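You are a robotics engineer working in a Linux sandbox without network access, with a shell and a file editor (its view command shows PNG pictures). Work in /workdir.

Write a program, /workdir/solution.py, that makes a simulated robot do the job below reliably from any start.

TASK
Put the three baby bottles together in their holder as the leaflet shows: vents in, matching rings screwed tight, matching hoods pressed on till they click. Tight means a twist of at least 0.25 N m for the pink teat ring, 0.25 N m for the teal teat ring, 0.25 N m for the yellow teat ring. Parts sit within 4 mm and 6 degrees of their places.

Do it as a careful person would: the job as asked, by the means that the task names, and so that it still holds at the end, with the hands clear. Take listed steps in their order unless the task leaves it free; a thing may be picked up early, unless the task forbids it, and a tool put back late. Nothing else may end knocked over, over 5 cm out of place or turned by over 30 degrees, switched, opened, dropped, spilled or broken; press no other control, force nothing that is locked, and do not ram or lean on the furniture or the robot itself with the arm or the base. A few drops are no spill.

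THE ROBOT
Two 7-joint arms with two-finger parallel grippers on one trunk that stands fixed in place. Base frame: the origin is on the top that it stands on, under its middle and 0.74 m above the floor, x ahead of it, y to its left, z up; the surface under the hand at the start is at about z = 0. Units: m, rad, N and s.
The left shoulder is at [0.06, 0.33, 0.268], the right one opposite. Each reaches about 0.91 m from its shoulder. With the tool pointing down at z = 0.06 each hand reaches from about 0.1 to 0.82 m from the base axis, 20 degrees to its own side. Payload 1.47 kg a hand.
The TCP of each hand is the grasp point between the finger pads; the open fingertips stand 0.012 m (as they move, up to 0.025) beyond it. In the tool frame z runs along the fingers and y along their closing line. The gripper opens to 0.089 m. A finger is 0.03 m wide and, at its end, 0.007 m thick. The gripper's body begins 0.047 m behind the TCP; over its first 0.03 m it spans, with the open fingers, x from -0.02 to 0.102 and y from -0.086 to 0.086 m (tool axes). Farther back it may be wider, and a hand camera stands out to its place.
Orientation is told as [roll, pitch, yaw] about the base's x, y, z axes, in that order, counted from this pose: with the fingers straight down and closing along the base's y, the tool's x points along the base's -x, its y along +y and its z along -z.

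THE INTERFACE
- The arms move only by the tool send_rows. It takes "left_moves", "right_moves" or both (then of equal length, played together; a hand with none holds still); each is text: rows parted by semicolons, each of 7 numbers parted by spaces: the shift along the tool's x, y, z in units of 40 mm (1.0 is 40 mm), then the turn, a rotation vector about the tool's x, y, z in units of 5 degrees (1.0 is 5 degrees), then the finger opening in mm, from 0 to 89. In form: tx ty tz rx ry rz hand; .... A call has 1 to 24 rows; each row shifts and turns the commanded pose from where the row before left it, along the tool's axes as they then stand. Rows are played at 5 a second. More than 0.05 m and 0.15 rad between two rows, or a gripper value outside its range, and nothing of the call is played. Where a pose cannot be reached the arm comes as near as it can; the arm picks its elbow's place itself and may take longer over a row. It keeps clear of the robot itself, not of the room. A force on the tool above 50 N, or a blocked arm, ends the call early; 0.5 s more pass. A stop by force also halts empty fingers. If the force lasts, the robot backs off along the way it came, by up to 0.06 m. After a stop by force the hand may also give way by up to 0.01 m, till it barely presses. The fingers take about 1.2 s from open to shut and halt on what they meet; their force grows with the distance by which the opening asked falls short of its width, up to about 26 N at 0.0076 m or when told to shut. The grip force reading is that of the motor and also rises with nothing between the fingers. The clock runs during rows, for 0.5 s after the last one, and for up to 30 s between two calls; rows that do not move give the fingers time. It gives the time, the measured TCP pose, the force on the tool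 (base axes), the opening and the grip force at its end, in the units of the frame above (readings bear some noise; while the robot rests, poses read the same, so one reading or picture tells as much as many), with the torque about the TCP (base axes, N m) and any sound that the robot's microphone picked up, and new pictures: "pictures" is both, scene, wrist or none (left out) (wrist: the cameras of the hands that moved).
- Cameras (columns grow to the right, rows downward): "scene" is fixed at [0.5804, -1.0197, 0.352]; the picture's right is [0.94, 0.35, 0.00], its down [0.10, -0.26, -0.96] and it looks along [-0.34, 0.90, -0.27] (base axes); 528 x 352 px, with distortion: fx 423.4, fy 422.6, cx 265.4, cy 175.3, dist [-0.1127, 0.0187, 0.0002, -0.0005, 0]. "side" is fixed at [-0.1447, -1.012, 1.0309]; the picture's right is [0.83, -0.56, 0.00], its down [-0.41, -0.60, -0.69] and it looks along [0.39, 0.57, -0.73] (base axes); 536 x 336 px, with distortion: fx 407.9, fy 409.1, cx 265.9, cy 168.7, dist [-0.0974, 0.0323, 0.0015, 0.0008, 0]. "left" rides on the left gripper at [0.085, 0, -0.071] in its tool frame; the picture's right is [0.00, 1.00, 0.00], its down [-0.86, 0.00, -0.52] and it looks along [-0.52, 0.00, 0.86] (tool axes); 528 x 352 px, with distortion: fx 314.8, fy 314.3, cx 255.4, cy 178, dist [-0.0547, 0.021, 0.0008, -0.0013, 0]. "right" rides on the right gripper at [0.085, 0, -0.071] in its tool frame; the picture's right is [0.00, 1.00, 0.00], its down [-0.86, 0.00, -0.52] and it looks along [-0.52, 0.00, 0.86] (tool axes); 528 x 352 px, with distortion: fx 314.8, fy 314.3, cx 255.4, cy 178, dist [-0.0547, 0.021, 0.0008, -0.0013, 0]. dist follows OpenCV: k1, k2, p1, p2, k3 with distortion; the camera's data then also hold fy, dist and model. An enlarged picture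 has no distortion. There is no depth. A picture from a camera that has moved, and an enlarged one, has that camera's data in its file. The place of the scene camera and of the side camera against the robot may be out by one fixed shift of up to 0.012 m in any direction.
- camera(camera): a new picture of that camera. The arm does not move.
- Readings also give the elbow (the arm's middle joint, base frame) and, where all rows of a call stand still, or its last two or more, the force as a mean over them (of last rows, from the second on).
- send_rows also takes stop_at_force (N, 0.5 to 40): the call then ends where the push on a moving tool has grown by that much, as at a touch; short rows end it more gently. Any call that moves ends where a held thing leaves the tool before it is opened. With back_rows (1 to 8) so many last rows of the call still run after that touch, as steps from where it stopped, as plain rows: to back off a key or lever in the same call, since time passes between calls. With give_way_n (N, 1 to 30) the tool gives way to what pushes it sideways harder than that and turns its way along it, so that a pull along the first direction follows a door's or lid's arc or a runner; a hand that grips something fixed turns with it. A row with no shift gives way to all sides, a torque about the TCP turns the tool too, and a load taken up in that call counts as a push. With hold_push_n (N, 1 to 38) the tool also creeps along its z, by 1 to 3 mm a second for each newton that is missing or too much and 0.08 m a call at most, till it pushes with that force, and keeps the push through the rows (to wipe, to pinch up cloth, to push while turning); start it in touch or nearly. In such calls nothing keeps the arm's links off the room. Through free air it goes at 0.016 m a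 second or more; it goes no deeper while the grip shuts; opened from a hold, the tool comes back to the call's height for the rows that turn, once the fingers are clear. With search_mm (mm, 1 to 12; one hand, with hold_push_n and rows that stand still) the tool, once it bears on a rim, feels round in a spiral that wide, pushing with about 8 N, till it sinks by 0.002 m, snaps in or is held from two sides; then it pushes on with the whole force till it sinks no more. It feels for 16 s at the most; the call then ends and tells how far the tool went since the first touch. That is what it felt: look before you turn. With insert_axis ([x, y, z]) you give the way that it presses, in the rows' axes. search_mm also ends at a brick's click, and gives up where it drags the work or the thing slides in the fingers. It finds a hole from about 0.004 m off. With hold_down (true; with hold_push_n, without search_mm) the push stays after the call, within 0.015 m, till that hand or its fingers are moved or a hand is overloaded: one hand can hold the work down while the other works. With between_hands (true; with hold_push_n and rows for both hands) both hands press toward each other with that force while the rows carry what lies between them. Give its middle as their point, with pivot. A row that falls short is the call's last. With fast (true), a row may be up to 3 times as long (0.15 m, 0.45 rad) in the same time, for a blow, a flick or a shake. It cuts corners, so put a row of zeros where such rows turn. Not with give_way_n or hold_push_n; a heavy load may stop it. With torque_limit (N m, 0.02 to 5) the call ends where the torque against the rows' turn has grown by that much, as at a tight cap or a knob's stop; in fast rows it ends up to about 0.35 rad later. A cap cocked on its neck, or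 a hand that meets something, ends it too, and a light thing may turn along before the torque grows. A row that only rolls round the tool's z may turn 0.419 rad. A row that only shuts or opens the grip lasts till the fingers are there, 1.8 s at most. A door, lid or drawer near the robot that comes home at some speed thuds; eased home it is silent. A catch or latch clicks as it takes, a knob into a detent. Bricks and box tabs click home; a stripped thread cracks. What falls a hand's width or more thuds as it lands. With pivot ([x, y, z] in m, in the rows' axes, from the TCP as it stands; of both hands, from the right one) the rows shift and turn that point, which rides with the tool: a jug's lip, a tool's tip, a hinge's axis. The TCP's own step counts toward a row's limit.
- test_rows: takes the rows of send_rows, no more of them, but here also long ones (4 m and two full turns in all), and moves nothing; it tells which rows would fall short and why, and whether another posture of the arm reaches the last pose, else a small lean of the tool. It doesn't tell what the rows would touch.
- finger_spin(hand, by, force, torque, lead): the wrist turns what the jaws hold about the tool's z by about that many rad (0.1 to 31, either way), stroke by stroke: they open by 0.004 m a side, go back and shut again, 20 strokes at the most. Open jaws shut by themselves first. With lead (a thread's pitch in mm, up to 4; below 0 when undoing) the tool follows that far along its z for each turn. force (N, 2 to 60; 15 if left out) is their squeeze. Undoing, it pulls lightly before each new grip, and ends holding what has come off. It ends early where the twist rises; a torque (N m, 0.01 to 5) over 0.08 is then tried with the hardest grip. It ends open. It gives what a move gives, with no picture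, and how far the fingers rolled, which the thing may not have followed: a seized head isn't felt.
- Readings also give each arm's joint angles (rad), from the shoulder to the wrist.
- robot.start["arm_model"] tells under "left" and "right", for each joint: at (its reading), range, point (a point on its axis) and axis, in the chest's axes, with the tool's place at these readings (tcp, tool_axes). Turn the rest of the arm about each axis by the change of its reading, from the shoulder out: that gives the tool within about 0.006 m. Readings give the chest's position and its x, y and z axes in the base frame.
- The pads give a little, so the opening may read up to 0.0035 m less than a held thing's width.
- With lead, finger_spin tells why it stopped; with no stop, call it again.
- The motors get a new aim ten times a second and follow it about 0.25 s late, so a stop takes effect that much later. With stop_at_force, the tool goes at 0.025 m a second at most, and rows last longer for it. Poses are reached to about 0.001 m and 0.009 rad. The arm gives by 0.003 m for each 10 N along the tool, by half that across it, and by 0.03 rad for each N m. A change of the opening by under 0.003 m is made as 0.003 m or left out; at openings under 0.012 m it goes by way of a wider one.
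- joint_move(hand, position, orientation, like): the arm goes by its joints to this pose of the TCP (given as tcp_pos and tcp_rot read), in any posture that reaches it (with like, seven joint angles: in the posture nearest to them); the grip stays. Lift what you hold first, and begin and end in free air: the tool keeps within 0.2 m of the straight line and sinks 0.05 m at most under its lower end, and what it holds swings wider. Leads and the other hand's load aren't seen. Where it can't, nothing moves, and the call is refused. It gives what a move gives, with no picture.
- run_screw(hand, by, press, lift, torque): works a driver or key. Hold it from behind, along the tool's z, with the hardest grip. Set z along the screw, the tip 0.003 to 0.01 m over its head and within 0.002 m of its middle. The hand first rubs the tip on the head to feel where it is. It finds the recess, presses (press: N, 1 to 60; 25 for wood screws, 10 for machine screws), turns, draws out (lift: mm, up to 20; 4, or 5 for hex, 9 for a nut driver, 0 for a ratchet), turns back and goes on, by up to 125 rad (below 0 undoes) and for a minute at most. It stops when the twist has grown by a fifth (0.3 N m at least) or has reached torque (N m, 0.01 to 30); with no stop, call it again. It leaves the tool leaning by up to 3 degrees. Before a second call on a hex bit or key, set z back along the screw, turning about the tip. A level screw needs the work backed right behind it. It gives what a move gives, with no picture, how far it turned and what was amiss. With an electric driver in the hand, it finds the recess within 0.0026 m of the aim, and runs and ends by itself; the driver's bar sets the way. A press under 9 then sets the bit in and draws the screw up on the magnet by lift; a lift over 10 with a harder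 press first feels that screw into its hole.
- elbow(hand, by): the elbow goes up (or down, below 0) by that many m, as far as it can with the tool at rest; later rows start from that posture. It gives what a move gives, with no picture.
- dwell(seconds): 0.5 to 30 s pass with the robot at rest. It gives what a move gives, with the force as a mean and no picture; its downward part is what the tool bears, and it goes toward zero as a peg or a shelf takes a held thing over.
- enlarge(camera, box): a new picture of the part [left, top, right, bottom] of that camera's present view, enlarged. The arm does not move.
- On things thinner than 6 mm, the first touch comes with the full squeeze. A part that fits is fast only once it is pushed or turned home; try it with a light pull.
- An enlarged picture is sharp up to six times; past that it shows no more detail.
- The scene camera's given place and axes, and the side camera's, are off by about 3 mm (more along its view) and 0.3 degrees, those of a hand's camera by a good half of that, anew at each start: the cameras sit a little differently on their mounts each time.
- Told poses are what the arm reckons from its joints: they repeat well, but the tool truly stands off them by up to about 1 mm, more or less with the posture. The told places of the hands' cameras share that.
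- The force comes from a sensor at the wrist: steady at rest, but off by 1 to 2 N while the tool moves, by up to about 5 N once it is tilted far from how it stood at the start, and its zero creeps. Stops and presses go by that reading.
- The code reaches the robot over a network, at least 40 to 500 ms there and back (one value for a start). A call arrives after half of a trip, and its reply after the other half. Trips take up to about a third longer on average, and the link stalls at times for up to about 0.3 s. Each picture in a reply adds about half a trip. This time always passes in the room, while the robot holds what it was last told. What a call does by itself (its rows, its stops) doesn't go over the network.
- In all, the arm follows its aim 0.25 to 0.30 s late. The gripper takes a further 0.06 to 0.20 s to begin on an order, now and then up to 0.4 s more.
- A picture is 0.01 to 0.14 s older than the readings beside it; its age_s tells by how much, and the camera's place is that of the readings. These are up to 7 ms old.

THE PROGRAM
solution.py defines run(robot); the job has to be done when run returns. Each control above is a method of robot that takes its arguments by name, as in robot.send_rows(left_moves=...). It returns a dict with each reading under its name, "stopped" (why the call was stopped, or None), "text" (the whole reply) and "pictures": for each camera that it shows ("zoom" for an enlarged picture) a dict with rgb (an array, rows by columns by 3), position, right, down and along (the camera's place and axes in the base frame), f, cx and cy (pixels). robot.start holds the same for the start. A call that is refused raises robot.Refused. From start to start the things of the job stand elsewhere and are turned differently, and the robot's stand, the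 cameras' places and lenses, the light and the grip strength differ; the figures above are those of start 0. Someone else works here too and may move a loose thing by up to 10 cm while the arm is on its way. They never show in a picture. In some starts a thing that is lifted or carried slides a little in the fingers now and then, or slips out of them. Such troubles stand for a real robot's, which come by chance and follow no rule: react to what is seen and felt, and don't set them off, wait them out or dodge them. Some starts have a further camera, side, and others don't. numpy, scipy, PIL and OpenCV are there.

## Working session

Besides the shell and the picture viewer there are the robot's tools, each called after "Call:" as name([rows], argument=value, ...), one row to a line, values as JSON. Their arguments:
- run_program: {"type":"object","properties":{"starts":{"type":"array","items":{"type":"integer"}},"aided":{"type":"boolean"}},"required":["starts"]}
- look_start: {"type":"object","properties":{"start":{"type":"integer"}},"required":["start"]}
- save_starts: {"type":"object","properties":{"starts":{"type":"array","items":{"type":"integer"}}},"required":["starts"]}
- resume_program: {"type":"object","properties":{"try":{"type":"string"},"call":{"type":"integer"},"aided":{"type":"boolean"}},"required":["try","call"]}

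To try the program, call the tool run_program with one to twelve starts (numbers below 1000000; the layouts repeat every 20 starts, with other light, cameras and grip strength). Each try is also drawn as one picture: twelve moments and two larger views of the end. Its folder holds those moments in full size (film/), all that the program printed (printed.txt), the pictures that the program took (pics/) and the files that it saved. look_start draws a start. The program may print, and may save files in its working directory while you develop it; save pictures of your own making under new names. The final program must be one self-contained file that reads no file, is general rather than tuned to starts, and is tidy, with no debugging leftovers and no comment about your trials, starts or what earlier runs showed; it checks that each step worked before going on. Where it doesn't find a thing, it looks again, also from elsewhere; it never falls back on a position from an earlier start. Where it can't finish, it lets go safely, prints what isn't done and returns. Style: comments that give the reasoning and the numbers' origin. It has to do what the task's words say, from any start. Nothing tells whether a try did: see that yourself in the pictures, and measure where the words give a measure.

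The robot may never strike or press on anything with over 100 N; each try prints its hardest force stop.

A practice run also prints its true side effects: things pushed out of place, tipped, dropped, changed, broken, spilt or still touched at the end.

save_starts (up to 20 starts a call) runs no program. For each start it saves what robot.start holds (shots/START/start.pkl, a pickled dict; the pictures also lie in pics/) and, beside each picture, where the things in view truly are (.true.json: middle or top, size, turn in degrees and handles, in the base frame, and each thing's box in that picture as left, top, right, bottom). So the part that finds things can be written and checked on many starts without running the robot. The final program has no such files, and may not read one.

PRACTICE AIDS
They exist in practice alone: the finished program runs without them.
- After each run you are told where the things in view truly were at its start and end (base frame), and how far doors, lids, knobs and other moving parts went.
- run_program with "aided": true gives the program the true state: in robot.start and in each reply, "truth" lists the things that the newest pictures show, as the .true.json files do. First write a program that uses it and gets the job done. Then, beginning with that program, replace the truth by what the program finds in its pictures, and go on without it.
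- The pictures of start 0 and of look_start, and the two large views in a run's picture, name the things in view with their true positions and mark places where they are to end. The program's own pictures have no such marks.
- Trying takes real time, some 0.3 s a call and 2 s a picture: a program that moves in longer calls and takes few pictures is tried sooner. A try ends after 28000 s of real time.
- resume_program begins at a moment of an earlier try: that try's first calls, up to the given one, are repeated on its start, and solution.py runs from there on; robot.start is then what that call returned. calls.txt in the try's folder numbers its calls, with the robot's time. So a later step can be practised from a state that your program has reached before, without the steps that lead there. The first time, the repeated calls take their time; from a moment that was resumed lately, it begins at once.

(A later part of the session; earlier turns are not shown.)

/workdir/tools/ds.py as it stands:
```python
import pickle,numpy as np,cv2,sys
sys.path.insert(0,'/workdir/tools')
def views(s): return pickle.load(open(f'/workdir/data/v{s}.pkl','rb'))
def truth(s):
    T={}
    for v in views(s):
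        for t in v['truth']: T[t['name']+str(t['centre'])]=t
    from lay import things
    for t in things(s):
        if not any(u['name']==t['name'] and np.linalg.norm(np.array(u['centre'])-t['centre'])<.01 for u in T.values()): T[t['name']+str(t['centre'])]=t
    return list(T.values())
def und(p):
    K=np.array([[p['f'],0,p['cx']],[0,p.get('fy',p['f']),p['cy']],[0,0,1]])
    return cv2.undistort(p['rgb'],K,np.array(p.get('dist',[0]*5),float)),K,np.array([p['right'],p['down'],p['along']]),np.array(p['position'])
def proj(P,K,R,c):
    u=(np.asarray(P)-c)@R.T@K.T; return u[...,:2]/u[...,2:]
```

```bash
cd /workdir; cat src/60_eyes.py src/70_plans.py
```

```text
# ----------------------------------------------------------------------------- looking


class Eyes:
    """Keeps the scene up to date with the hand cameras, which see best and can be taken anywhere."""

    # For the left arm: the camera's place, and the bearing and slant of its view in degrees.
    # With their mirror images, these views show the table from both sides, past the arms' feet.
    SURVEY = [((0.22, 0.50, 0.50), 0, 20), ((0.42, 0.52, 0.48), 180, 28), ((0.48, 0.33, 0.50), -90, 15),
              ((0.42, 0.14, 0.48), 180, 28), ((0.20, 0.12, 0.50), 0, 22)]
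    NOOKS = [(0.0, 0.55), (0.0, 0.15), (0.55, 0.3), (0.55, 0.65), (0.25, 0.72), (0.45, 0.05), (-0.08, 0.33)]

    def __init__(self, mover):
        self.mover, self.scene = mover, mover.scene
        self.mounts = {hand: np.zeros(6) for hand in HANDS}
        self.calibrated = False
        self.given_up = []  # parts that are no longer searched for

    # --- taking views

    def view(self, hand, depth=2.0):
        """A picture, with the robot blanked out as far as it is nearer than depth. A part in the
        hand is measured first, since it stands in front of the fingers."""
        mover = self.mover
        view = View(mover.robot.camera(camera=hand)["pictures"][hand], self.mounts[hand])
        p, R = mover.pose(hand)
        if mover.load[hand]:
            view.labels[view.mask(self.measure_load(view, mover.load[hand], p, R))] = UNKNOWN
        pad, tip = mover.opening(hand) / 2 - 0.001, finger_reach(mover.opening(hand)) + 0.0015
        for side in (-1, 1):
            finger = [(x, side * (pad + out), tip - back) for x in (-0.0165, 0.0165)
                      for out, back in ((0, 0), (0.01, 0), (0, 0.07), (0.02, 0.04), (0.04, 0.07))]
            fill(view.labels, view.project(p + finger @ R.T), UNKNOWN)
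        for arm in HANDS:
            centres, radii = mover.body(arm)
            near = norm(centres - view.position) - radii < depth
            if arm == hand:
                near[len(ARM_SPHERES) - 4:] = False  # its own wrist is behind the camera
            view.hide(centres[near], radii[near])
        self.set_backdrop(view)
        return view

    def set_backdrop(self, view):
        for thing in filter(None, (self.scene.mast, self.scene.leaflet)):
            view.backdrop |= view.mask(thing)

    def measure_load(self, view, hold, p, R):
        """Where the part now sits in the fingers. It may have swung about the pads."""
        grip, fits = hold.carried(p, R).at(hold.shape.waist[0]), []
        for swing in (0, 0.25, -0.25, 0.55, -0.55):
            part = hold.carried(p, R)
            part.move(np.zeros(3), R[:, 1] * swing)
            part.move(grip - part.at(hold.shape.waist[0]))
            fit([view], [part], reaches=(0.012, 0.008, 0.006, 0.004, 0.003, 0.002, 0.0015))
            fits.append((edge_support([view], part) + evidence([view], part)[1], part))
            if fits[-1][0] > 1.7:
                break
        score, part = max(fits, key=lambda pair: pair[0])
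        if score > 1.0:
            hold.base, hold.axis = (part.base - p) @ R, part.axis @ R
        return part

    def look_from(self, hand, places, alongs, rolls=(0, 0.3, -0.3, 0.6, -0.6)):
        """Take a camera to the handiest of these places. Gives a list of one view, or of none."""
        mover, rolls = self.mover, np.array(rolls)
        mover.use(hand)
        poses = [camera_poses(place, along, rolls) for place, along in zip(places, alongs)]
        q, index = mover.arms[hand].solve(*(np.concatenate(column) for column in zip(*poses)), swivels=(0, 0.6, -0.6))
        cost = norm((q - mover.joints(hand)) * JOINT_WEIGHTS) + np.abs(q[:, 2]) + 3 * np.abs(rolls[index % len(rolls)])
        clear = mover.slack(hand, q) >= 0 if len(q) else []
        return [self.view(hand)] if any(mover.travel(hand, q[i]) for i in [i for i in np.argsort(cost) if clear[i]][:3]) else []

    def look_at(self, point, bearings, slants=(0.5, 0.25), distances=(0.38,), past=()):
        """One view of a point along one of the bearings, if either camera can get it."""
        things = [thing for thing in self.scene.things() if thing not in past and thing.distance(point[None])[0] > 0.003]
        for slant, hand in itertools.product(slants, HANDS[::1 if point[1] > 0 else -1]):
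            alongs = [heading(bearing) * np.sin(slant) - UP * np.cos(slant) for bearing in bearings]
            sights = [(point - along * far, along) for along in alongs for far in distances
                      if not hidden(point[None], point - along * far, things)[0]]
            views = self.look_from(hand, *zip(*sights), rolls=(0, 0.5, -0.5, 1.2, -1.2, np.pi)) if sights else []
            if views:
                return views
        return []

    def look_round(self, point):
        """Views of a point from three sides."""
        first = self.mover.random.uniform(0, 2.1)
        return [view for k in range(3) for view in self.look_at(point, first + 2.1 * k + np.array([0, 0.5, -0.5]))]

    # --- the whole table

    def survey(self):
        """Look the table over, and bring the scene into line with what shows."""
        scene, mover, views = self.scene, self.mover, []
        for hand in sorted(HANDS, key=lambda hand: -norm(mover.joints(hand) - mover.parked(hand))):
            side = mover.arms[hand].side
            for place, bearing, slant in self.SURVEY:
                along = heading(side * np.radians(bearing)) * np.sin(np.radians(slant)) - UP * np.cos(np.radians(slant))
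                views += self.look_from(hand, [np.array(place) * [1, side, 1]], [along])
        self.find_fixtures(views)
        self.check_parts(views)
        self.search(views)
        if not self.calibrated:
            fit(views, [thing for thing in scene.things() if thing is not scene.leaflet], scene.things(),
                reaches=(0.008, 0.006, 0.005, 0.004, 0.003, 0.003), calibrate=True)
            self.calibrated = True
        if scene.holder.order is None:
            self.read_holder(views)

    def find_fixtures(self, views):
        scene = self.scene
        scene.leaflet = find_fixture(views, Leaflet) or scene.leaflet
        for view in views:
            self.set_backdrop(view)
        others = [thing for thing in scene.things() if thing not in (scene.holder, scene.stand)]
        if scene.holder:
            self.follow_holder(views)
        else:
            scene.holder = find_fixture(views, Holder, others)
        if not scene.holder:
            for y in (0.2, -0.2):
                views += self.look_round(np.array([0.25, y, 0.0]))
            scene.holder = find_fixture(views, Holder, others)
        if not scene.holder:
            raise Trouble("the holder is not to be seen")
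        scene.stand = find_fixture(views, Stand, others + [scene.holder]) or scene.stand

    def follow_holder(self, views):
        """Fit the holder anew, or find it if it has been moved; what is in it goes along."""
        scene, holder = self.scene, self.scene.holder
        before, others = Holder(holder.base, holder.yaw), [thing for thing in scene.things() if thing is not holder]
        fit(views, [holder], others)
        if edge_support(views, holder, others) < 0.5:
            found = find_fixture(views, Holder, [thing for thing in others if isinstance(thing, Fixture)]) or before
            holder.base, holder.yaw = found.base, before.yaw + wrap(2 * (found.yaw - before.yaw)) / 2
        if norm(holder.base - before.base) + 0.1 * abs(holder.yaw - before.yaw) > 0.003:
            for part in itertools.chain(*scene.stacks.values()):
                part.base = holder.to_world((part.base - before.base) @ before.axes)

    def check_parts(self, views):
        """Forget the places of the parts that are no longer there."""
        for part in self.scene.loose():
            part.seen = part.seen and self.shows(views, part)
        for colour, stack in self.scene.stacks.items():
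            while stack and not self.stack_shows(views, colour):
                part = stack.pop()
                part.seen = part.fast = False

    def shows(self, views, part, within=0.03):
        """Fit a part where it is believed to be. Is it there?"""
        others, fitted = [thing for thing in self.scene.things() if thing is not part], part.copy()
        fitted.resting = part.resting
        fit(views, [fitted], others)
        amount, sure = evidence(views, fitted)
        there = amount > 0.15 and sure > 0.5 and edge_support(views, fitted, others) > 0.3
        if there and norm(fitted.middle - part.middle) < within:
            part.put(fitted)
            return True
        return False

    def stack_shows(self, views, colour):
        """The same for the top part in a well, which tells where those under it are. A bottle has
        2 mm of play in its well."""
        stack = self.scene.stacks[colour]
        if not self.shows(views, stack[-1], within=0.006):
            return False
        for part in stack:
            part.base[:2] = stack[-1].base[:2]
        return True

    def search(self, views):
        """Find the parts whose places are unknown: in the views at hand, then from round where they
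        were last, then in the nooks that those views show badly."""
        def missing():
            return [part for part in self.scene.parts if not part.seen and part not in self.given_up]

        last = [part.middle * [1, 1, 0] for part in missing() if part.base.any()]
        nooks = [np.array([x, side * y, 0.0]) for side in (1, -1) for x, y in self.NOOKS]
        for spots in ([], last, nooks):
            if missing():
                for spot in spots:
                    views += self.look_round(spot) if spots is last else self.look_at(spot, np.arange(8) * np.pi / 4)
                find_parts(views, missing(), self.scene.things())
                find_parts(views, missing(), self.scene.things(), resting=False)

    def read_holder(self, views):
        """The labels are on one of the holder's long sides; look at either till they can be read."""
        holder = self.scene.holder
        for aside, side in itertools.product((0, 0.5, -0.5), (1, -1)):
            holder.order = read_labels(views, holder)
            if holder.order:
                return
            bearings = holder.yaw - side * np.pi / 2 + aside + np.array([0, 0.25, -0.25])
            views += self.look_at(holder.to_world([0, side * 0.042, 0.016]), bearings, (0.7, 0.5, 0.35), (0.36, 0.3, 0.44))
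        raise Trouble("the holder's labels can't be read")

    # --- close by

    def check_round(self, view, point):
        """Make sure that nothing within the hand's sweep of a point has come or gone."""
        things = self.scene.things()
        gone = [part for part in self.scene.loose() if part.seen and norm((part.middle - point)[:2]) < 0.15
                and np.subtract(*view.votes(part)) < -0.3]
        come = [centre for paint in PAINT.values() for area, centre in strays(view, paint, things)
                if area > 6e-4 and norm((view.on_plane(centre, 0.03) - point)[:2]) < 0.15]
        if gone or come:
            raise Trouble("something has been moved")


# ----------------------------------------------------------------------------- planning

# A way to have the hand at a part. part: as it then stands; (p, R): the tool's pose there;
# q: the postures from there back to where the empty hand hovers, at the given opening;
# lift: the corners of the loaded hand's path, from p on; q_lifted: the posture at its end.
Way = namedtuple("Way", "cost hand hold part p R q opening lift q_lifted")

SPINS = np.radians(np.arange(0, 360, 15))
LEANS = np.radians([0, 180] + [sign * lean for lean in (15, 30, 40, 50, 60, 72, 87, 110, 135) for sign in (-1, 1)])


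def way_back(p, R, opening):
    """The empty hand comes in along its own axis over the last 65 mm, which takes the fingertips
    past the tallest part. Gives where that begins, and where it hovers before, at travel height."""
    spheres, near = hand_spheres(opening), p - 0.065 * R[..., 2]
    slant = unit(UP - R[..., 2])
    lowest = near[..., 2] + (R[..., 2, :] @ spheres[:, :3].T - spheres[:, 3]).min(-1)
    rise = np.maximum((Mover.TRAVEL_HEIGHT - lowest) / np.maximum(slant[..., 2], 0.5), 0.03)
    return near, near + slant * rise[..., None]


def stations(corners):
    """Points along the lines between corners, closer at each line's start."""
    return np.stack([corners[0]] + [a + (b - a) * k for a, b in zip(corners, corners[1:]) for k in (0.15, 0.35, 0.6, 1)], -2)


def arc(p, R, centre, angles):
    """Poses swung clockwise, as seen from above, about the upright through centre."""
    swing = turn(-UP * np.asarray(angles)[:, None])
    return centre + (swing @ (p - centre)[..., None, :, None])[..., 0], swing @ R[..., None, :, :]


class Planner:
    """Chooses hands, holds and postures for the scene as it stands. A cost of 1 is as bad as a
    tool that leans by 1 rad. The arm that is not being planned for is taken as parked."""

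    def __init__(self, mover):
        self.mover, self.scene, self.known = mover, mover.scene, {}

    def along(self, hand, q, p, R, spheres, skip, close):
        """Follow paths (p, R)[path, station] from postures q. Gives the postures and a cost at each
        station, infinite where it won't do. The things in close are those being worked on, whose
        places are known to a millimetre; the others get 2.5 mm at least, and 20 mm if they can."""
        mover, arm, shape = self.mover, self.mover.arms[hand], p.shape[:2]
        p, R = p.reshape(-1, 3), np.broadcast_to(R, shape + (3, 3)).reshape(-1, 3, 3)
        q, good = arm.follow(p, R, np.repeat(q, shape[1], 0), steps=9)
        things, table, robot = mover.gaps(hand, q, spheres, [skip, *close], mover.body(other(hand), mover.parked(other(hand))))
        points = p[:, None] + spheres[:, :3] @ np.swapaxes(R, 1, 2)
        for thing in close:
            good &= (thing.distance(points) - spheres[:, 3]).min(1) > 0.001
        good &= (things > 0.0025) & (table > 0.002) & (robot > 0.01) & (arm.room(q) > 0)
        tight = np.clip(1 - np.array([things / 0.02, robot / 0.04, arm.room(q) / 0.3]), 0, 1)
        cost = np.where(good, [1.5, 1, 0.5] @ tight ** 2, np.inf).reshape(shape)
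        q = q.reshape(shape + (7,))
        # Near a singular posture the joints race, and the robot would not follow as reckoned.
        cost[:, 1:] += np.where(np.abs(np.diff(q, axis=1)).max(2) > 0.6, np.inf, 0)
        return q, cost

    def ways(self, hand, hold, part, gape, under=(), lift=None):
        """The ways for a hand to come to a part with its fingers wider by gape, and if a lift is
        given, to go along that with the part; the best first."""
        opening, shut = hold.width + gape, hand_spheres(hold.width)
        p, R = hold.tool_poses(part, SPINS)
        points = p[:, None] + shut[:, :3] @ np.swapaxes(R, 1, 2)
        free = (np.minimum(self.scene.distance(points, [hold.part]), points[..., 2]) - shut[:, 3]).min(1) > 0.001
        q, index = self.mover.arms[hand].solve(p[free], R[free], (0, 0.7, -0.7), (1, -1)) if free.any() else ((), ())
        if not len(q):
            return []
        p, R = p[free][index], R[free][index]
        back, cost = self.along(hand, q, stations([p, *way_back(p, R, opening)]), R[:, None], hand_spheres(opening),
                                hold.part, [part, *under])
        cost, lifted = cost.max(1), q
        if lift is not None:
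            path, more = self.along(hand, q, stations([p + step for step in lift]), R[:, None], shut, hold.part, under)
            cost, lifted = np.maximum(cost, more.max(1)), path[:, -1]
        # Best are an upright tool, level jaws, an upright elbow, a plain wrist and a short way there.
        cost += angle_between(R[..., 2], -UP) ** 2 + 2 * R[:, 2, 1] ** 2 + np.abs(q) @ [0, 0, 0.15, 0, 0.08, 0, 0.03]
        cost += 0.04 * norm((q - self.mover.joints(hand)) * JOINT_WEIGHTS) + 30 * (0.02 - gape)
        return [Way(cost[i], hand, hold, part, p[i], R[i], back[i], opening, lift, lifted[i])
                for i in np.argsort(cost) if cost[i] < np.inf]

    def lifts(self, part, skip):
        """Paths that take a part up to travel height: straight up, or else drawn out from under
        something first."""
        spheres = part.spheres()
        top = UP * max(part.shape.entry + 0.05, Mover.TRAVEL_HEIGHT - (spheres[:, 2] - spheres[:, 3]).min())
        straight, paths = [0 * UP, top], []
        for path in [straight] + [[0 * UP, 0.008 * UP, 0.008 * UP + out, top + out] for far in (0.03, 0.06, 0.1)
                                  for out in far * heading(SPINS[::2])]:
            steps = np.vstack([np.linspace(a, b, 30) for a, b in zip(path, path[1:])])
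            gaps = (self.scene.distance(spheres[:, :3] + steps[:, None], skip) - spheres[:, 3]).min(1)
            if gaps.min() > min(0.003, gaps[0] - 0.001):
                if path is straight:
                    break
                paths.append((norm(path[2]) - 4 * min(gaps[-30:].min(), 0.012), path))
        return [path for _, path in sorted(paths, key=lambda pair: pair[0])[:5]] or [straight]

    def carrying(self, hand, hold, pose, under=()):
        """The ways to take a part up from a pose, which are also those to set it down there."""
        if under and hold.shape is VENT:
            pose = self.over_rim(hold, pose)
        found = []
        for lift, gape in itertools.product(self.lifts(pose, [hold.part, *under]), (0.02, 0.011)):
            if not found or (found[0].cost > 1.5 and gape < 0.02):
                found = sorted(found + self.ways(hand, hold, pose, gape, under, lift), key=lambda way: way.cost)
        return found

    @staticmethod
    def over_rim(hold, seat):
        """The fingers reach below a vent's flange, so it is let go where they clear the bottle's
        rim by 3 mm, and slides home by its weight."""
        pads = hand_spheres(hold.width)
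        pads = pads[pads[:, 2] > -0.02]
        lowest = seat.base[2] + ((pads[:, :3] - hold.base) @ hold.axis - pads[:, 3]).min()
        return seat.copy(seat.base + UP * max(BOTTLE.seat + BOTTLE.height + 0.003 - lowest, 0))

    def transfer(self, part, start, end, under=()):
        """Ways to pick a part up at start and to put it at end with the same hold, or None."""
        def options(hand, lean, pose, below):
            key = hand, lean, part, pose
                self.known[key] = self.carrying(hand, Hold.by_waist(part, lean), pose, below)

        def least_cost(lean):
            return (abs(lean) - start.tilt) ** 2 + (abs(lean) - end.tilt) ** 2

        best, cost = None, 7.0
        for lean, hand in itertools.product(sorted(LEANS, key=least_cost), HANDS):
            # Between them the two ends always cost some 0.4 more than their leaning does.
            if least_cost(lean) + 0.4 < cost and self.known.get((hand, lean, part, end), True):
                picks = options(hand, lean, start, ())
                puts = picks and options(hand, lean, end, under)
                if puts and picks[0].cost + puts[0].cost < cost:
                    best, cost = (picks, puts), picks[0].cost + puts[0].cost
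        return best

    def table_poses(self, part):
        """Poses on free spots of the table that both arms reach; its usual way of resting first."""
        spots = np.array([(x, y, 0) for x in np.arange(0.14, 0.53, 0.025) for y in np.arange(-0.35, 0.36, 0.025)])
        room = self.scene.distance(spots + 0.02 * UP, [part])
        score, chosen = np.minimum(room, 0.11) - 0.12 * norm(spots - [0.33, 0, 0]) - (room < 0.05), []
        for i in np.argsort(-score):
            if score[i] > -0.5 and len(chosen) < 5 and all(norm(spots[i] - spot) > 0.1 for spot in chosen):
                chosen.append(spots[i])
        for tilt, spot in itertools.product(part.shape.rests[:1 if part.shape is VENT else 2], chosen):
            for towards in SPINS[::4] if tilt else [0]:
                pose = part.rested(tilt, towards, spot)
                if (self.scene.distance(pose.spheres()[:, :3], [part]) - pose.spheres()[:, 3]).min() > 0.015:
                    yield pose

    def detour(self, part, seat, under):
        """A transfer to a pose on the table from which the part can be taken to its seat, or None."""
        for pose in self.table_poses(part):
            first = self.transfer(part, part, pose)
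            if first and self.transfer(part, pose, seat, under):
                return first

    def pressing(self, stack):
        """Ways to bring the shut fingertips 5 mm over a hood's flat top; if the tool has to lean,
        their lower corner goes over the middle."""
        hood = stack[-1]
        holds = [Hold(hood, lean, HOOD.height, -0.012 * np.sign(lean), finger_reach(0.012) + 0.005, 0.012)
                 for lean in np.radians([0, -15, 15, -30, 30])]
        return sorted((way for hand in HANDS for hold in holds for way in self.ways(hand, hold, hood, 0, stack[:-1])),
                      key=lambda way: way.cost)

    def steadying(self, hand, stack):
        """Ways to hold a bottle from the side, midway between the holder and the ring. The camera
        goes underneath, to be out of the other hand's way; it lets the tool lean by 60 degrees."""
        found = {}
        for lean in np.radians([-60, -48, -36]):
            ways = self.ways(hand, Hold(stack[0], lean, 0.058, 0, 0.004, BOTTLE.waist[1]), stack[0], 0.012, stack[1:])
            for way in ways:  # for each spin, the best with the elbow leaning either way
                found.setdefault((lean, *way.p.round(5), round(way.q[0, 2] / 0.7)), way)
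        return sorted(found.values(), key=lambda way: way.cost - 0.8 * angle_between(way.R[:, 2], -UP) ** 2)[:30]

    def screwing(self, stack):
        """A bottle spins in its well, so it takes both hands. Gives plans, the best first: (cost,
        the way of the hand that turns the ring, its stroke in rad, the way of the steadying hand)."""
        ring, plans, angles = stack[-1], [], np.arange(0, 2.1, 0.25)
        steadying = {hand: self.steadying(other(hand), stack) for hand in HANDS}
        for lean, hand in itertools.product(np.radians([0, -15, 15, -30, 30]), HANDS):
            hold = Hold.by_waist(ring, lean)
            ways = self.ways(hand, hold, ring, 0.012, stack[:-1])[:50] if steadying[hand] else []
            if not ways or (lean and len(plans) > 3):
                continue
            spheres = hand_spheres(ways[0].opening)
            p, R, back = (np.array([getattr(way, name) for way in ways]) for name in ("p", "R", "q"))
            stroke, cost = self.along(hand, back[:, 0], *arc(p, R, ring.base, angles), spheres, ring, stack[:-1])
            centres, radii = self.padded(hand, np.concatenate([stroke, back], 1), spheres)
            for steady in steadying[hand]:
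                theirs, their_radii = self.padded(steady.hand, steady.q, hand_spheres(steady.opening))
                gaps = sphere_gaps(centres, radii, theirs[0], their_radii)
                # The turning hand waits at its hover while the other comes in.
                waiting = sphere_gaps(centres[:, -1:], radii, theirs, their_radii).min(1)
                clear = (gaps[:, :len(angles)] > 0.002) & (cost < np.inf)
                length = angles[np.maximum(np.cumprod(clear, 1).sum(1) - 1, 0)]
                length *= (gaps[:, len(angles):].min(1) > 0.002) & (waiting > 0.005)
                total = [way.cost + steady.cost for way in ways] + 1.5 / np.maximum(length, 1e-3)
                best = np.argmin(total)
                if length[best] > 0:
                    plans.append((total[best], ways[best], length[best], steady))
        return sorted(plans, key=lambda plan: plan[0])

    def padded(self, hand, q, spheres):
        """An arm's spheres, those of its links 8 mm fatter: the robot places its elbow itself."""
        centres, radii = self.mover.arms[hand].spheres(q.reshape(-1, 7), spheres)
        return centres.reshape(q.shape[:-1] + (-1, 3)), radii + 0.008 * (np.arange(len(radii)) < len(ARM_SPHERES))
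```

```bash
cd /workdir; cat src/40_vision.py
```

```text
# ----------------------------------------------------------------------------- reading pictures

DISC = cv2.getStructuringElement(cv2.MORPH_ELLIPSE, (5, 5))


def classify(rgb):
    """Label each pixel. The hue bands leave some 8 degrees round what the plastics show in warm and
    in cool light. Table and white differ in 3 log G - 2 log R - log B, which the light's warmth
    hardly changes: it is about 0.5 for the green table and 0 for white."""
    smooth = cv2.GaussianBlur(rgb, (0, 0), 0.8)
    hue, sat, val = cv2.split(cv2.cvtColor(smooth.astype(np.float32) / 255, cv2.COLOR_RGB2HSV))
    labels = np.where(np.log(smooth + np.float32(4)) @ np.float32([-2, 3, -1]) > 0.24, TABLE, PLAIN).astype(np.uint8)
    # The table's deep shadows come near yellow in warm light, so yellow has to be brighter.
    for colour, low, high, pale, dark in (("pink", 322, 368, 0.2, 0.14), ("teal", 135, 184, 0.38, 0.12),
                                          ("yellow", 28, 62, 0.58, 0.27), ("blue", 184, 230, 0.2, 0.14)):
        labels[((hue - low) % 360 < high - low) & (sat > pale) & (val > dark)] = PAINT[colour]
    return labels


def fill(image, pixels, value):
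    """Paint the convex hull of some pixel places."""
    hull = cv2.convexHull(np.clip(pixels, -2e4, 2e4).astype(np.float32))
    cv2.fillConvexPoly(image, np.round(hull * 16).astype(np.int32), int(value), shift=4)


class View:
    """A picture without its distortion, labelled, and the camera that took it.
    mount: that camera's error of place and turn, in its own axes, shared by all its views."""

    def __init__(self, picture, mount):
        self.f = np.array([picture["f"], picture.get("fy", picture["f"])])
        self.centre = np.array([picture["cx"], picture["cy"]])
        self.K = np.array([[self.f[0], 0, self.centre[0]], [0, self.f[1], self.centre[1]], [0, 0, 1]])
        rgb = cv2.undistort(np.ascontiguousarray(picture["rgb"]), self.K, np.array(picture.get("dist", np.zeros(5)), float))
        self.image, self.labels = cv2.GaussianBlur(rgb.astype(np.float32), (0, 0), 0.6), classify(rgb)
        self.size = np.array(rgb.shape[1::-1])
        self.backdrop = np.zeros(self.labels.shape, bool)  # where colours are not those of parts
        told = np.column_stack([picture["right"], picture["down"], picture["along"]])
        self.told = np.array(picture["position"], float), Rotation.from_matrix(told).as_matrix()
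        self.mount, self.error = mount, np.zeros(6)  # the error is the arm's own in this posture
        self.place()

    def place(self):
        error = self.mount + self.error
        self.position, self.axes = self.told[0] + self.told[1] @ error[:3], self.told[1] @ turn(error[3:])

    def project(self, points):
        local = (points - self.position) @ self.axes
        return local[..., :2] / np.maximum(local[..., 2:], 0.01) * self.f + self.centre

    def rays(self, pixels):
        flat = (pixels - self.centre) / self.f
        return np.concatenate([flat, np.ones_like(flat[..., :1])], -1) @ self.axes.T

    def on_plane(self, pixel, height):
        ray = self.rays(np.asarray(pixel, float))
        return self.position + ray * (height - self.position[2]) / min(ray[2], -0.05)

    def scale(self, point):
        """Pixels per metre at a point."""
        return self.f[0] / max((point - self.position) @ self.axes[:, 2], 0.01)

    def hide(self, centres, radii):
        """Blank out what these spheres cover."""
        ahead = (centres - self.position) @ self.axes[:, 2] > radii + 0.005
        sight = unit(centres[ahead] - self.position)
        a = unit(np.cross(sight, self.axes[:, 1]))
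        circle = heading(np.arange(12) * np.pi / 6)
        rims = centres[ahead, None] + 1.1 * radii[ahead, None, None] * (circle @ np.stack([a, np.cross(sight, a), sight], 1))
        for rim in rims:
            fill(self.labels, self.project(rim), UNKNOWN)

    def mask(self, thing):
        """The pixels that a thing covers, with two more all round."""
        covered = np.zeros(self.labels.shape, np.uint8)
        for _, points in thing.pieces():
            if ((points - self.position) @ self.axes[:, 2]).max() > 0.01:
                fill(covered, self.project(points), 1)
        return cv2.dilate(covered, DISC) > 0

    def far_first(self, thing):
        return sorted(thing.pieces(), key=lambda piece: -norm(piece[1].mean(0) - self.position))

    def drawing(self, thing):
        """The window round a thing, the labels that it would show there, and the share of it that
        falls inside the picture. None if it is out of view."""
        pieces = self.far_first(thing)
        pixels = [self.project(points) for _, points in pieces]
        rim, every = int(min(0.006 * self.scale(thing.middle), 20)) + 5, np.vstack(pixels)
        low, high = np.floor(every.min(0)) - rim, np.ceil(every.max(0)) + rim + 1
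        corner, far = np.maximum(low, 0).astype(int), np.minimum(high, self.size).astype(int)
        if (far <= corner).any():
            return None
        drawn = np.zeros((far - corner)[::-1], np.uint8)
        for (look, _), piece in zip(pieces, pixels):
            fill(drawn, piece - corner, look)
        grown = cv2.dilate(drawn, cv2.getStructuringElement(cv2.MORPH_ELLIPSE, (2 * rim + 1, 2 * rim + 1)))
        drawn[(grown > 0) & (drawn == 0)] = RIM
        return np.s_[corner[1]:far[1], corner[0]:far[0]], drawn, np.prod(far - corner) / np.prod(high - low)

    def votes(self, thing):
        """For and against a thing being there, as shares of its area. Other things may stand in
        front of it, so only the bare table, or its colour where none should be, speaks against it."""
        drawing = self.drawing(thing)
        if drawing is None:
            return np.zeros(2)
        window, drawn, share = drawing
        # Colours bleed by two pixels, so nothing that near a border counts against it.
        inner = cv2.morphologyEx(drawn, cv2.MORPH_GRADIENT, DISC) == 0
        pairs, own = drawn * 10 + self.labels[window], thing.paint
        count, clash = (np.bincount(p.ravel(), minlength=100).reshape(10, 10) for p in (pairs, pairs[inner]))
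        good, bad, area = count[own, own], clash[own, TABLE] + 2 * clash[RIM, own], count[own].sum()
        if own != PLAIN:  # a ring's teat counts as far as the ring itself shows
            good += count[PLAIN, PLAIN] * good / max(area, 1)
            bad += clash[PLAIN, own] + clash[PLAIN, TABLE] + clash[own, PLAIN] / 4
            area += count[PLAIN].sum() + count[CLEAR].sum() / 6
        return np.array([good, bad]) * share / max(area, 30)

    def outline(self, thing):
        """Points on a thing's outline: in space, in the picture, their outward normals and looks."""
        hulls = []
        for look, points in self.far_first(thing):
            pixels = self.project(points)
            order = cv2.convexHull(np.clip(pixels, -2e4, 2e4).astype(np.float32), returnPoints=False)[:, 0]
            step = np.roll(pixels[order], -1, 0) - pixels[order]
            hulls.append((look, points[order], pixels[order], norm(step), unit(step[:, ::-1] * [1, -1])))
        found = []
        for i, (look, points, pixels, lengths, normals) in enumerate(hulls):
            ends = np.cumsum(lengths)
            along = np.linspace(0, ends[-1], int(np.clip(ends[-1] / 3, 8, 150)), endpoint=False)
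            edge = np.searchsorted(ends, along, side="right")
            back = ((ends[edge] - along) / lengths[edge])[:, None]
            sample = points[edge] * back + points[(edge + 1) % len(points)] * (1 - back)
            at = self.project(sample)
            keep = (at > 2).all(1) & (at < self.size - 3).all(1) & (look != CLEAR)
            keep &= (sample - self.position) @ self.axes[:, 2] > 0.03
            for k, (its_look, _, corners, _, outward) in enumerate(hulls):
                if k > i or (k < i and its_look == look):  # no edge shows behind a piece or on a like one
                    out = [(u @ outward.T - (corners * outward).sum(1)).max(1) for u in (at, at + 2 * normals[edge])]
                    keep &= (out[0] > -0.05) & (out[1] > 1.2)
            found.append((sample[keep], at[keep], normals[edge][keep], np.full(keep.sum(), look)))
        return [np.concatenate(column) for column in zip(*found)]

    def edges(self, thing, reach, others):
        """Search up to reach (m) across a thing's outline for the edge in the picture. Gives the
        outline's points where there is one, the directions in space across it, how far out the
        edge lies (m), and at how many points it could be looked for."""
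        points, pixels, normals, looks = self.outline(thing)
        clear = ~hidden(points, self.position, [o for o in others if o is not thing])
        points, pixels, normals, looks = points[clear], pixels[clear], normals[clear], looks[clear]
        if len(points) < 4:
            return points[:0], points[:0], np.zeros(0), 0
        half = int(np.clip(reach * self.scale(thing.middle), 2, 40)) + 3
        offsets = np.arange(-half, half + 1.0)
        line = (pixels[:, None] + offsets[:, None] * normals[:, None]).astype(np.float32)
        colours = cv2.remap(self.image, line[..., 0], line[..., 1], cv2.INTER_LINEAR)
        labels = cv2.remap(self.labels, line[..., 0], line[..., 1], cv2.INTER_NEAREST)
        inside = labels == looks[:, None]
        outside = ~inside & (labels != UNKNOWN)
        # A shadow's edge changes the brightness alone, so for colours little but the hue counts.
        change, beyond = colours[:, 2:] - colours[:, :-2], unit(np.roll(colours, -2, 1)[:, 1:-1] + 2)
        slope = norm(change - np.where(looks == PLAIN, 0, 0.7)[:, None, None] * beyond * np.sum(change * beyond, 2, keepdims=True))
        score = slope[:, 2:-2] * (inside[:, :-6] | inside[:, 1:-5]) * (outside[:, 6:] | outside[:, 5:-1])
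        score *= (labels[:, 6:] != UNKNOWN) * np.exp(-(offsets[3:-3] / half) ** 2)
        best, rows = score.argmax(1), np.arange(len(score))
        before, peak, after = (slope[rows, best + 2 + k] for k in (-1, 0, 1))
        found = offsets[best + 3] + np.clip((after - before) / np.maximum(2 * (2 * peak - before - after), 1e-3), -1, 1)
        found -= 0.5 * (looks == PLAIN)  # white blooms by half a pixel
        good = score[rows, best] > 5
        across = unit(np.cross(self.rays(pixels + normals[:, ::-1] * [-1, 1]), self.rays(pixels)))
        depth = (points - self.position) @ self.axes[:, 2]
        edge = self.position + self.rays(pixels + found[:, None] * normals) * depth[:, None]
        return points[good], across[good], np.sum((edge - points) * across, 1)[good], np.sum(labels[:, half + 3] != UNKNOWN)


def hidden(points, camera, things):
    """Which points lie behind one of the things: each line of sight is walked in safe steps."""
    covered = np.zeros(len(points), bool)
    if len(points) == 0:
        return covered
    way, middle = unit(camera - points), points.mean(0)
    for thing in things:
        offset, sight = thing.middle - middle, unit(camera - middle)
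        spread = norm(points - middle).max() + (0.065 if isinstance(thing, Part) else 0.3)
        if norm(offset - sight * max(offset @ sight, 0)) < spread:
            walked = np.full(len(points), 0.002)
            for _ in range(8):
                gap = thing.distance(points + way * walked[:, None])
                covered |= gap < 0.0005
                walked += np.maximum(1.3 * gap, 0.004)
    return covered


def evidence(views, thing):
    """How many views' worth of a thing is seen where it is supposed to be, less what speaks
    against it, and how one-sided that is (1: nothing against it, -1: nothing for it)."""
    good, bad = np.sum([view.votes(thing) for view in views], 0)
    return good - bad, (good - bad) / (good + bad + 0.02)


def fit(views, things, others=(), reaches=(0.012, 0.007, 0.004, 0.003), calibrate=False):
    """Move things till their outlines lie on the edges in the views (Gauss-Newton, with outliers
    weighed down). With calibrate, the cameras' errors are unknowns too, with the specified
    spreads: 1.7 mm and 0.17 degrees for a mount, and under 1 mm for the arm in each posture."""
    mounts = list({id(view.mount): view.mount for view in views}.values())
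    blocks = things + (views + mounts if calibrate else [])
    slot = {id(block): np.s_[6 * i:6 * i + 6] for i, block in enumerate(blocks)}
    prior, moved = np.zeros((6 * len(blocks),) * 2), np.zeros(6 * len(blocks))
    for block in blocks:
        if isinstance(block, View):
            axes, spread = np.eye(3), [0.0005] * 3 + [0.001] * 3
        elif isinstance(block, np.ndarray):
            axes, spread = np.eye(3), [0.0015] * 3 + [0.003] * 3
        else:
            axes, spread = block.freedom()
        both = np.kron(np.eye(2), axes)
        prior[slot[id(block)], slot[id(block)]] = both / np.square(spread) @ both.T
    for reach in reaches:
        normal, pull = prior.copy(), -prior @ moved
        for view in views:
            for thing in things:
                points, across, offset, _ = view.edges(thing, reach, (*things, *others))
                if len(points) < 4:
                    continue
                J = np.zeros((len(points), len(moved)))
                J[:, slot[id(thing)]] = np.hstack([across, np.cross(points - thing.middle, across)])
                if calibrate:
                    lever = np.cross(points - view.position, across)
                    J[:, slot[id(view)]] = J[:, slot[id(view.mount)]] = -np.hstack([across @ view.axes, lever @ view.axes])
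                # An edge is good to half a pixel, the shapes to 0.3 mm; neighbours err alike.
                noise = np.hypot(0.5 / view.scale(thing.middle), 0.0003)
                weight = min(0.4, 25 / len(points)) / (noise ** 2 * (1 + (offset / max(reach / 3, noise)) ** 2) ** 2)
                normal += J.T @ (J * weight[:, None])
                pull += J.T @ (weight * offset)
        step = np.linalg.solve(normal, pull)
        moved += step
        for block in blocks:
            change = step[slot[id(block)]]
            if isinstance(block, View):
                block.error += change
            elif isinstance(block, np.ndarray):
                block += change
            else:
                block.move(change[:3], change[3:])
        for view in views:
            view.place()


def find_fixture(views, kind, others=()):
    """A white thing of that kind in its place, or None. The views are laid onto the plane of its
    first box's top, where that face is white in all of them and has table round it in at least one."""
    cell, corner, size = 0.004, np.array([-0.15, -0.8]), (270, 400)
    (_, _, z), half, _ = kind.BOXES[0]
    white, seen, table = np.zeros((3, *size[::-1]), np.float32)
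    cols, rows = np.arange(size[0]), np.arange(size[1])[:, None]
    for view in views:
        plane = np.column_stack([(cell, 0, 0), (0, cell, 0), np.append(corner, z + half[2]) - view.position])
        H = view.K @ view.axes.T @ plane
        labels = cv2.warpPerspective(view.labels, H, size, flags=cv2.INTER_NEAREST | cv2.WARP_INVERSE_MAP)
        labels[cols * H[2, 0] + rows * H[2, 1] < -H[2, 2]] = UNKNOWN  # behind the camera
        white += (labels == PLAIN) - 2.0 * (labels == TABLE)
        seen += labels != UNKNOWN
        table = np.maximum(table, labels == TABLE)
    white /= np.maximum(seen, 1)
    grid = np.stack(np.meshgrid(*[np.arange(-62, 63) * cell] * 2), -1)
    scores, yaws = [], np.radians(np.arange(*kind.YAWS, 4))
    for yaw in yaws:
        out = (np.abs(grid @ turn(UP * yaw)[:2, :2]) - half[:2]).max(-1)
        face, strip = np.float32(out < 0), np.float32((out > 0.002) & (out < 0.016))
        scores.append(cv2.filter2D(white, -1, face / face.sum()) + cv2.filter2D(table, -1, strip / strip.sum()))
    scores, best, most = np.array(scores), None, 0
    scores[:, :, (corner[0] + cell * cols < kind.NEAREST) | (corner[0] + cell * cols > 0.85)] = -9
    for _ in range(6):
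        k, row, col = np.unravel_index(scores.argmax(), scores.shape)
        scores[:, max(row - 12, 0):row + 13, max(col - 12, 0):col + 13] = -9
        guess = kind(corner + cell * np.array([col, row]), yaws[k])
        if all(norm(guess.base - o.base) > 0.07 for o in others if isinstance(o, Fixture)):
            fit(views, [guess], others, reaches=(0.016, 0.012, 0.009, 0.007, 0.005, 0.003))
            # A stretch of wall or floor may match as closely, but only with a little of the outline.
            support = edge_support(views, guess, others)
            amount = edge_support(views, guess, others, doubt=1000)
            if support > kind.SUPPORT and amount > most:
                best, most = guess, amount
    return best


def edge_support(views, thing, others=(), doubt=20):
    """The share of a thing's unhidden outline along which the views show its edge, with doubt
    more points counted as showing none."""
    near, looked = 0, doubt
    for view in views:
        offsets, count = view.edges(thing, 0.004, others)[2:]
        near, looked = near + np.sum(np.abs(offsets) < 1.2 / view.scale(thing.middle) + 0.001), looked + count
    return near / looked


def read_labels(views, holder):
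    """The colours of the holder's wells from the labels on its side, or None if they don't show."""
    shown = np.zeros((3, 3))
    patch = np.stack(np.meshgrid(np.linspace(-0.012, 0.012, 5), [0], np.linspace(0.012, 0.02, 3)), -1).reshape(-1, 3)
    for view, side, well in itertools.product(views, (-1, 1), range(3)):
        points = holder.to_world(patch + [holder.WELLS[well], side * holder.BOXES[0][1][1], 0])
        facing = unit(view.position - points[0]) @ holder.axes[:, 1] * side
        pixels = view.project(points).round().astype(int)
        if facing > 0.15 and (pixels >= 0).all() and (pixels < view.size).all():
            labels = view.labels[pixels[:, 1], pixels[:, 0]]
            shown[well] += [facing * np.mean(labels == PAINT[colour]) for colour in COLOURS]
    ranked = sorted(itertools.permutations(range(3)), key=lambda order: -shown[range(3), order].sum())
    best, second = (shown[range(3), order].sum() for order in ranked[:2])
    return [COLOURS[i] for i in ranked[0]] if best - second > 0.3 and best > 1.3 * second else None


def strays(view, paint, things):
    """The blobs of a colour that none of the things accounts for: (area, pixel of the middle)."""
    left = np.uint8((view.labels == paint) & ~view.backdrop)
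    for drawing in (view.drawing(thing) for thing in things if paint in thing.paints):
        if drawing:
            left[drawing[0]][drawing[1] > 0] = 0
    _, _, stats, centres = cv2.connectedComponentsWithStats(left)
    for pixels, centre in zip(stats[1:, cv2.CC_STAT_AREA], centres[1:]):
        spot = view.on_plane(centre, 0.025)
        area = pixels / view.scale(spot) ** 2
        if 2.5e-4 < area < 0.02 and norm(spot[:2]) < 1.0:  # from a quarter of a vent to four bottles
            yield area, centre


def find_parts(views, wanted, others, resting=True):
    """Look for loose parts and put them where they are seen. Each stray blob of their colour is
    matched with each way that they can lie, and the best matches are fitted in all views."""
    for paint in sorted({part.paint for part in wanted}):
        missing, candidates = [part for part in wanted if part.paint == paint], []
        kinds = list({part.shape: part for part in missing}.values())
        blobs = [(area, view, centre) for view in views for area, centre in strays(view, paint, others)]
        for _, view, centre in sorted(blobs, key=lambda blob: -blob[0])[:30 if resting else 4]:
            explained = [guess for _, sure, guess in candidates if sure > 0.85]
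            if all(norm(centre - c) > 6 for _, c in strays(view, paint, others + explained)):
                continue
            guesses = sorted(blob_guesses(view, centre, kinds, resting), key=lambda g: -np.subtract(*view.votes(g)))
            best = sorted(guesses[:8 if resting else 120], key=lambda g: -evidence(views, g)[0])[:2 if resting else 5]
            for guess in best + [g for g in guesses if g.tilt == 0 and resting and g not in best]:
                fit(views, [guess], others)
                amount, sure = evidence(views, guess)
                candidates.append((amount * (0.3 + edge_support(views, guess, others)), sure, guess))
        for amount, sure, guess in sorted(candidates, key=lambda candidate: -candidate[0]):
            part = next((part for part in missing if part.shape is guess.shape), None)
            core = guess.spheres()[:, :3]
            apart = all(thing.distance(core).min() > -0.002 for thing in others if resting or not thing.hollow)
            if part and amount > 0.4 and sure > 0.55 and apart:
                part.put(guess)
                missing.remove(part)
                others = others + [part]


def blob_guesses(view, centre, kinds, resting):
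    """Poses of each kind of part, placed so that its colour's middle shows at a pixel: either as
    it can rest on the table, or at any tilt and height, as it might lie on other things."""
    for kind in kinds:
        for tilt in kind.shape.rests if resting else np.linspace(0, np.pi, 7):
            for towards in np.arange(0, 2 * np.pi, 7 if np.sin(tilt) < 0.3 else np.pi / 8 if resting else np.pi / 6):
                for height in (0,) if resting else (0.005, 0.032, 0.07, 0.12):
                    guess = kind.rested(tilt, towards)
                    guess.move(view.on_plane(centre, guess.middle[2] + height) - guess.middle)
                    guess.resting, drawing, z = resting, view.drawing(guess), guess.middle[2]
                    rows, cols = np.nonzero(drawing[1] == guess.paint) if drawing else ((), ())
                    if len(rows):
                        drawn = [cols.mean() + drawing[0][1].start, rows.mean() + drawing[0][0].start]
                        guess.move(view.on_plane(centre, z) - view.on_plane(drawn, z))
                        yield guess
```

```bash
cd /workdir; cat tools/pl.py; cat tools/evall.sh; cat tools/build.sh; cat /tmp/d.py; ls tools data
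```

```text
"offline test of the planner on perceived layouts (kinematic fake)"
import sys,time,pickle,os; sys.path.insert(0,'/workdir/tools'); sys.path.insert(0,'/workdir')
import ds, solution as S
from solution import *
from fake import Fake
def scene_of(s):
    f=f'/workdir/data/scene{s}.pkl'; sc=Scene()
    if not os.path.exists(f):
        fk=Fake(s,vars(S)); m=Mover(fk,sc); e=Eyes(m); V=[]
        for v in ds.views(s):
            m.state=v['state']; fk.camera=lambda camera:dict(pictures={camera:v['pic']}); V.append(e.view(v['hand']))
        e.find_fixtures(V); find_parts(V,sc.parts,sc.things())
        fit(V,[t for t in sc.things() if t is not sc.leaflet],sc.things(),reaches=(.008,.006,.005,.004,.003,.003),calibrate=True)
        pickle.dump(([(p.base,p.axis,p.seen) for p in sc.parts],[(x.base,x.yaw) for x in(sc.holder,sc.stand,sc.leaflet)]),open(f,'wb'))
    P,F=pickle.load(open(f,'rb'))
    for p,(b,a,seen) in zip(sc.parts,P): p.base,p.axis,p.seen=b,a,seen; assert seen
    sc.holder,sc.stand,sc.leaflet=Holder(*F[0]),Stand(*F[1]),Leaflet(*F[2]); sc.holder.order=list(COLOURS)
    return sc
def lean(w): return round(np.degrees(np.arctan2(w.hold.axis[0],-w.hold.axis[2])))
def go(m,ways,loaded=False):
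    m.use(ways[0].hand)
    for k,w in enumerate(ways[:4]):
        if m.travel(w.hand,w.q_lifted if loaded else w.q[-1]): return w,'*'*k
    return ways[0],'NOROUTE'
if __name__=='__main__':
  for s in map(int,sys.argv[1:]):
    sc=scene_of(s); fk=Fake(s,vars(S)); m=Mover(fk,sc); m.use('left'); m.use('right'); t0=time.time(); o='%2d '%s
    def put(h,q,op): fk.set(h,q); fk.st[h+'_opening']=op; m.state=fk.st
    for shape in SHAPES:
        o+='\n    '+shape.name[:4]+' '; t1=time.time()
        for _ in range(6):
            todo=[(p,c) for p in sc.loose() if p.shape is shape for c in COLOURS if p.colour in('blue',c) and len(sc.stacks[c])==SHAPES.index(shape)]
            if not todo: break
            pl=Planner(m); seats={c:sc.seat(p,c) for p,c in todo}; plan=None
            for p,c in todo:
                plan=pl.transfer(p,p,seats[c],[sc.holder,*sc.stacks[c]])
                if plan: break
            direct=bool(plan)
            if not plan:
                for p,c in todo:
                    plan=pl.detour(p,seats[c],[sc.holder,*sc.stacks[c]])
                    if plan: break
            if not plan: o+=' FAIL %s'%p; p.put(seats[c]); sc.stacks[c].append(p); continue
            h=plan[0][0].hand; put(h,m.joints(h),plan[0][0].opening)
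            a,r1=go(m,plan[0]); put(h,a.q_lifted,a.hold.width); m.load[h]=a.hold; p.seen=False
            b,r2=go(m,plan[1],True); m.load[h]=None; put(h,b.q[-1],b.opening); p.put(seats[c] if direct else b.part)
            o+=' | %s%s %s%d %.1f%s %.1f%s%s'%('' if direct else 'DETOUR ',c[0],h[0].upper(),lean(a),a.cost,r1,b.cost,r2,' dog' if len(a.lift)>2 else '')
            if not direct: continue
            sc.stacks[c].append(p)
            if shape is RING:
                p.base[2]=.1155; plans=Planner(m).screwing(sc.stacks[c]); ok='NOPLAN'
                for k,(cost,w,L,st) in enumerate(plans[:6]):
                    m.use(w.hand); put(w.hand,m.joints(w.hand),w.opening); put(st.hand,m.joints(st.hand),st.opening); ok='NOROUTE'
                    if m.travel(w.hand,w.q[-1]) and m.travel(st.hand,st.q[-1]): ok='%s%d/%d L%.2f c%.1f n%d'%(w.hand[0].upper(),lean(w),lean(st),L,cost,len(plans))+'*'*k; break
                o+=' [%s]'%ok
                if plans and not m.park(st.hand): o+='NOPARK'
                p.base[2]=.1135
            if shape is HOOD:
                W=Planner(m).pressing(sc.stacks[c]); o+=' [%s]'%(W and '%s%d'%(W[0].hand[0].upper(),lean(W[0])))
        o+='  t%.0f'%(time.time()-t1)
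    print(o,'calls',fk.n,flush=True)
cd /workdir; export OMP_NUM_THREADS=1 OPENBLAS_NUM_THREADS=1; tools/build.sh; (python3 tools/$1 0 1 2 3 4 5 6 7 8 9 > /tmp/a.txt 2>&1 & python3 tools/$1 10 11 12 13 14 15 16 17 18 19 > /tmp/b.txt 2>&1; wait); cat /tmp/a.txt /tmp/b.txt
#!/bin/bash
cd /workdir; cat src/[0-9]*.py "$@" > solution.py
import sys; sys.path.insert(0,'/workdir/tools')
from pl import *
def setup(s,c):
    sc=scene_of(s); fk=Fake(s,vars(S)); m=Mover(fk,sc); m.use('left'); m.use('right')
    for k,p in enumerate(sc.parts[:9]):
        cc=COLOURS[k%3]
        if k>5 and k%3>COLOURS.index(c): continue
        p.put(sc.seat(p,cc)); sc.stacks[cc].append(p)
        if k>5: p.base[2]=.1155
    return sc,m
if __name__=='__main__':
  for s,c in((1,'teal'),(2,'teal'),(6,'teal'),(7,'teal'),(11,'teal'),(11,'yellow'),(4,'yellow'),(15,'teal'),(16,'teal'),(17,'teal')):
    sc,m=setup(s,c); pl=Planner(m); st=sc.stacks[c]; print(s,c,st[0].base.round(2),round(np.degrees(sc.holder.yaw)))
    for hoods in(1,0):
      if not hoods:
        for p in sc.loose(): p.seen=False
      for h in HANDS:
        W=pl.steadying(h,st); print('   ',hoods,h,sorted({(lean(w),round(np.degrees(np.arctan2(-w.R[1,2],-w.R[0,2])))) for w in W}))
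      print('    plans',len(pl.screwing(st)))
data:
scene0.pkl
scene1.pkl
scene10.pkl
scene11.pkl
scene12.pkl
scene13.pkl
scene14.pkl
scene15.pkl
scene16.pkl
scene17.pkl
scene18.pkl
scene19.pkl
scene2.pkl
scene3.pkl
scene4.pkl
scene5.pkl
scene6.pkl
scene7.pkl
scene8.pkl
scene9.pkl
v0.pkl
v1.pkl
v10.pkl
v11.pkl
v12.pkl
v13.pkl
v14.pkl
v15.pkl
v16.pkl
v17.pkl
v18.pkl
v19.pkl
v2.pkl
v3.pkl
v4.pkl
v5.pkl
v6.pkl
v7.pkl
v8.pkl
v9.pkl

tools:
base0.py
bias.py
build.sh
cat.py
ds.py
ev.py
evall.sh
exp.sh
fake.py
kin0.py
lay.py
lf.py
mont.py
ovl_arm.py
pl.py
summ.py
top.py
x_dbg.py
x_hold.py
x_hood.py
x_model0.py
x_probe.py
x_survey.py
x_tight.py
```

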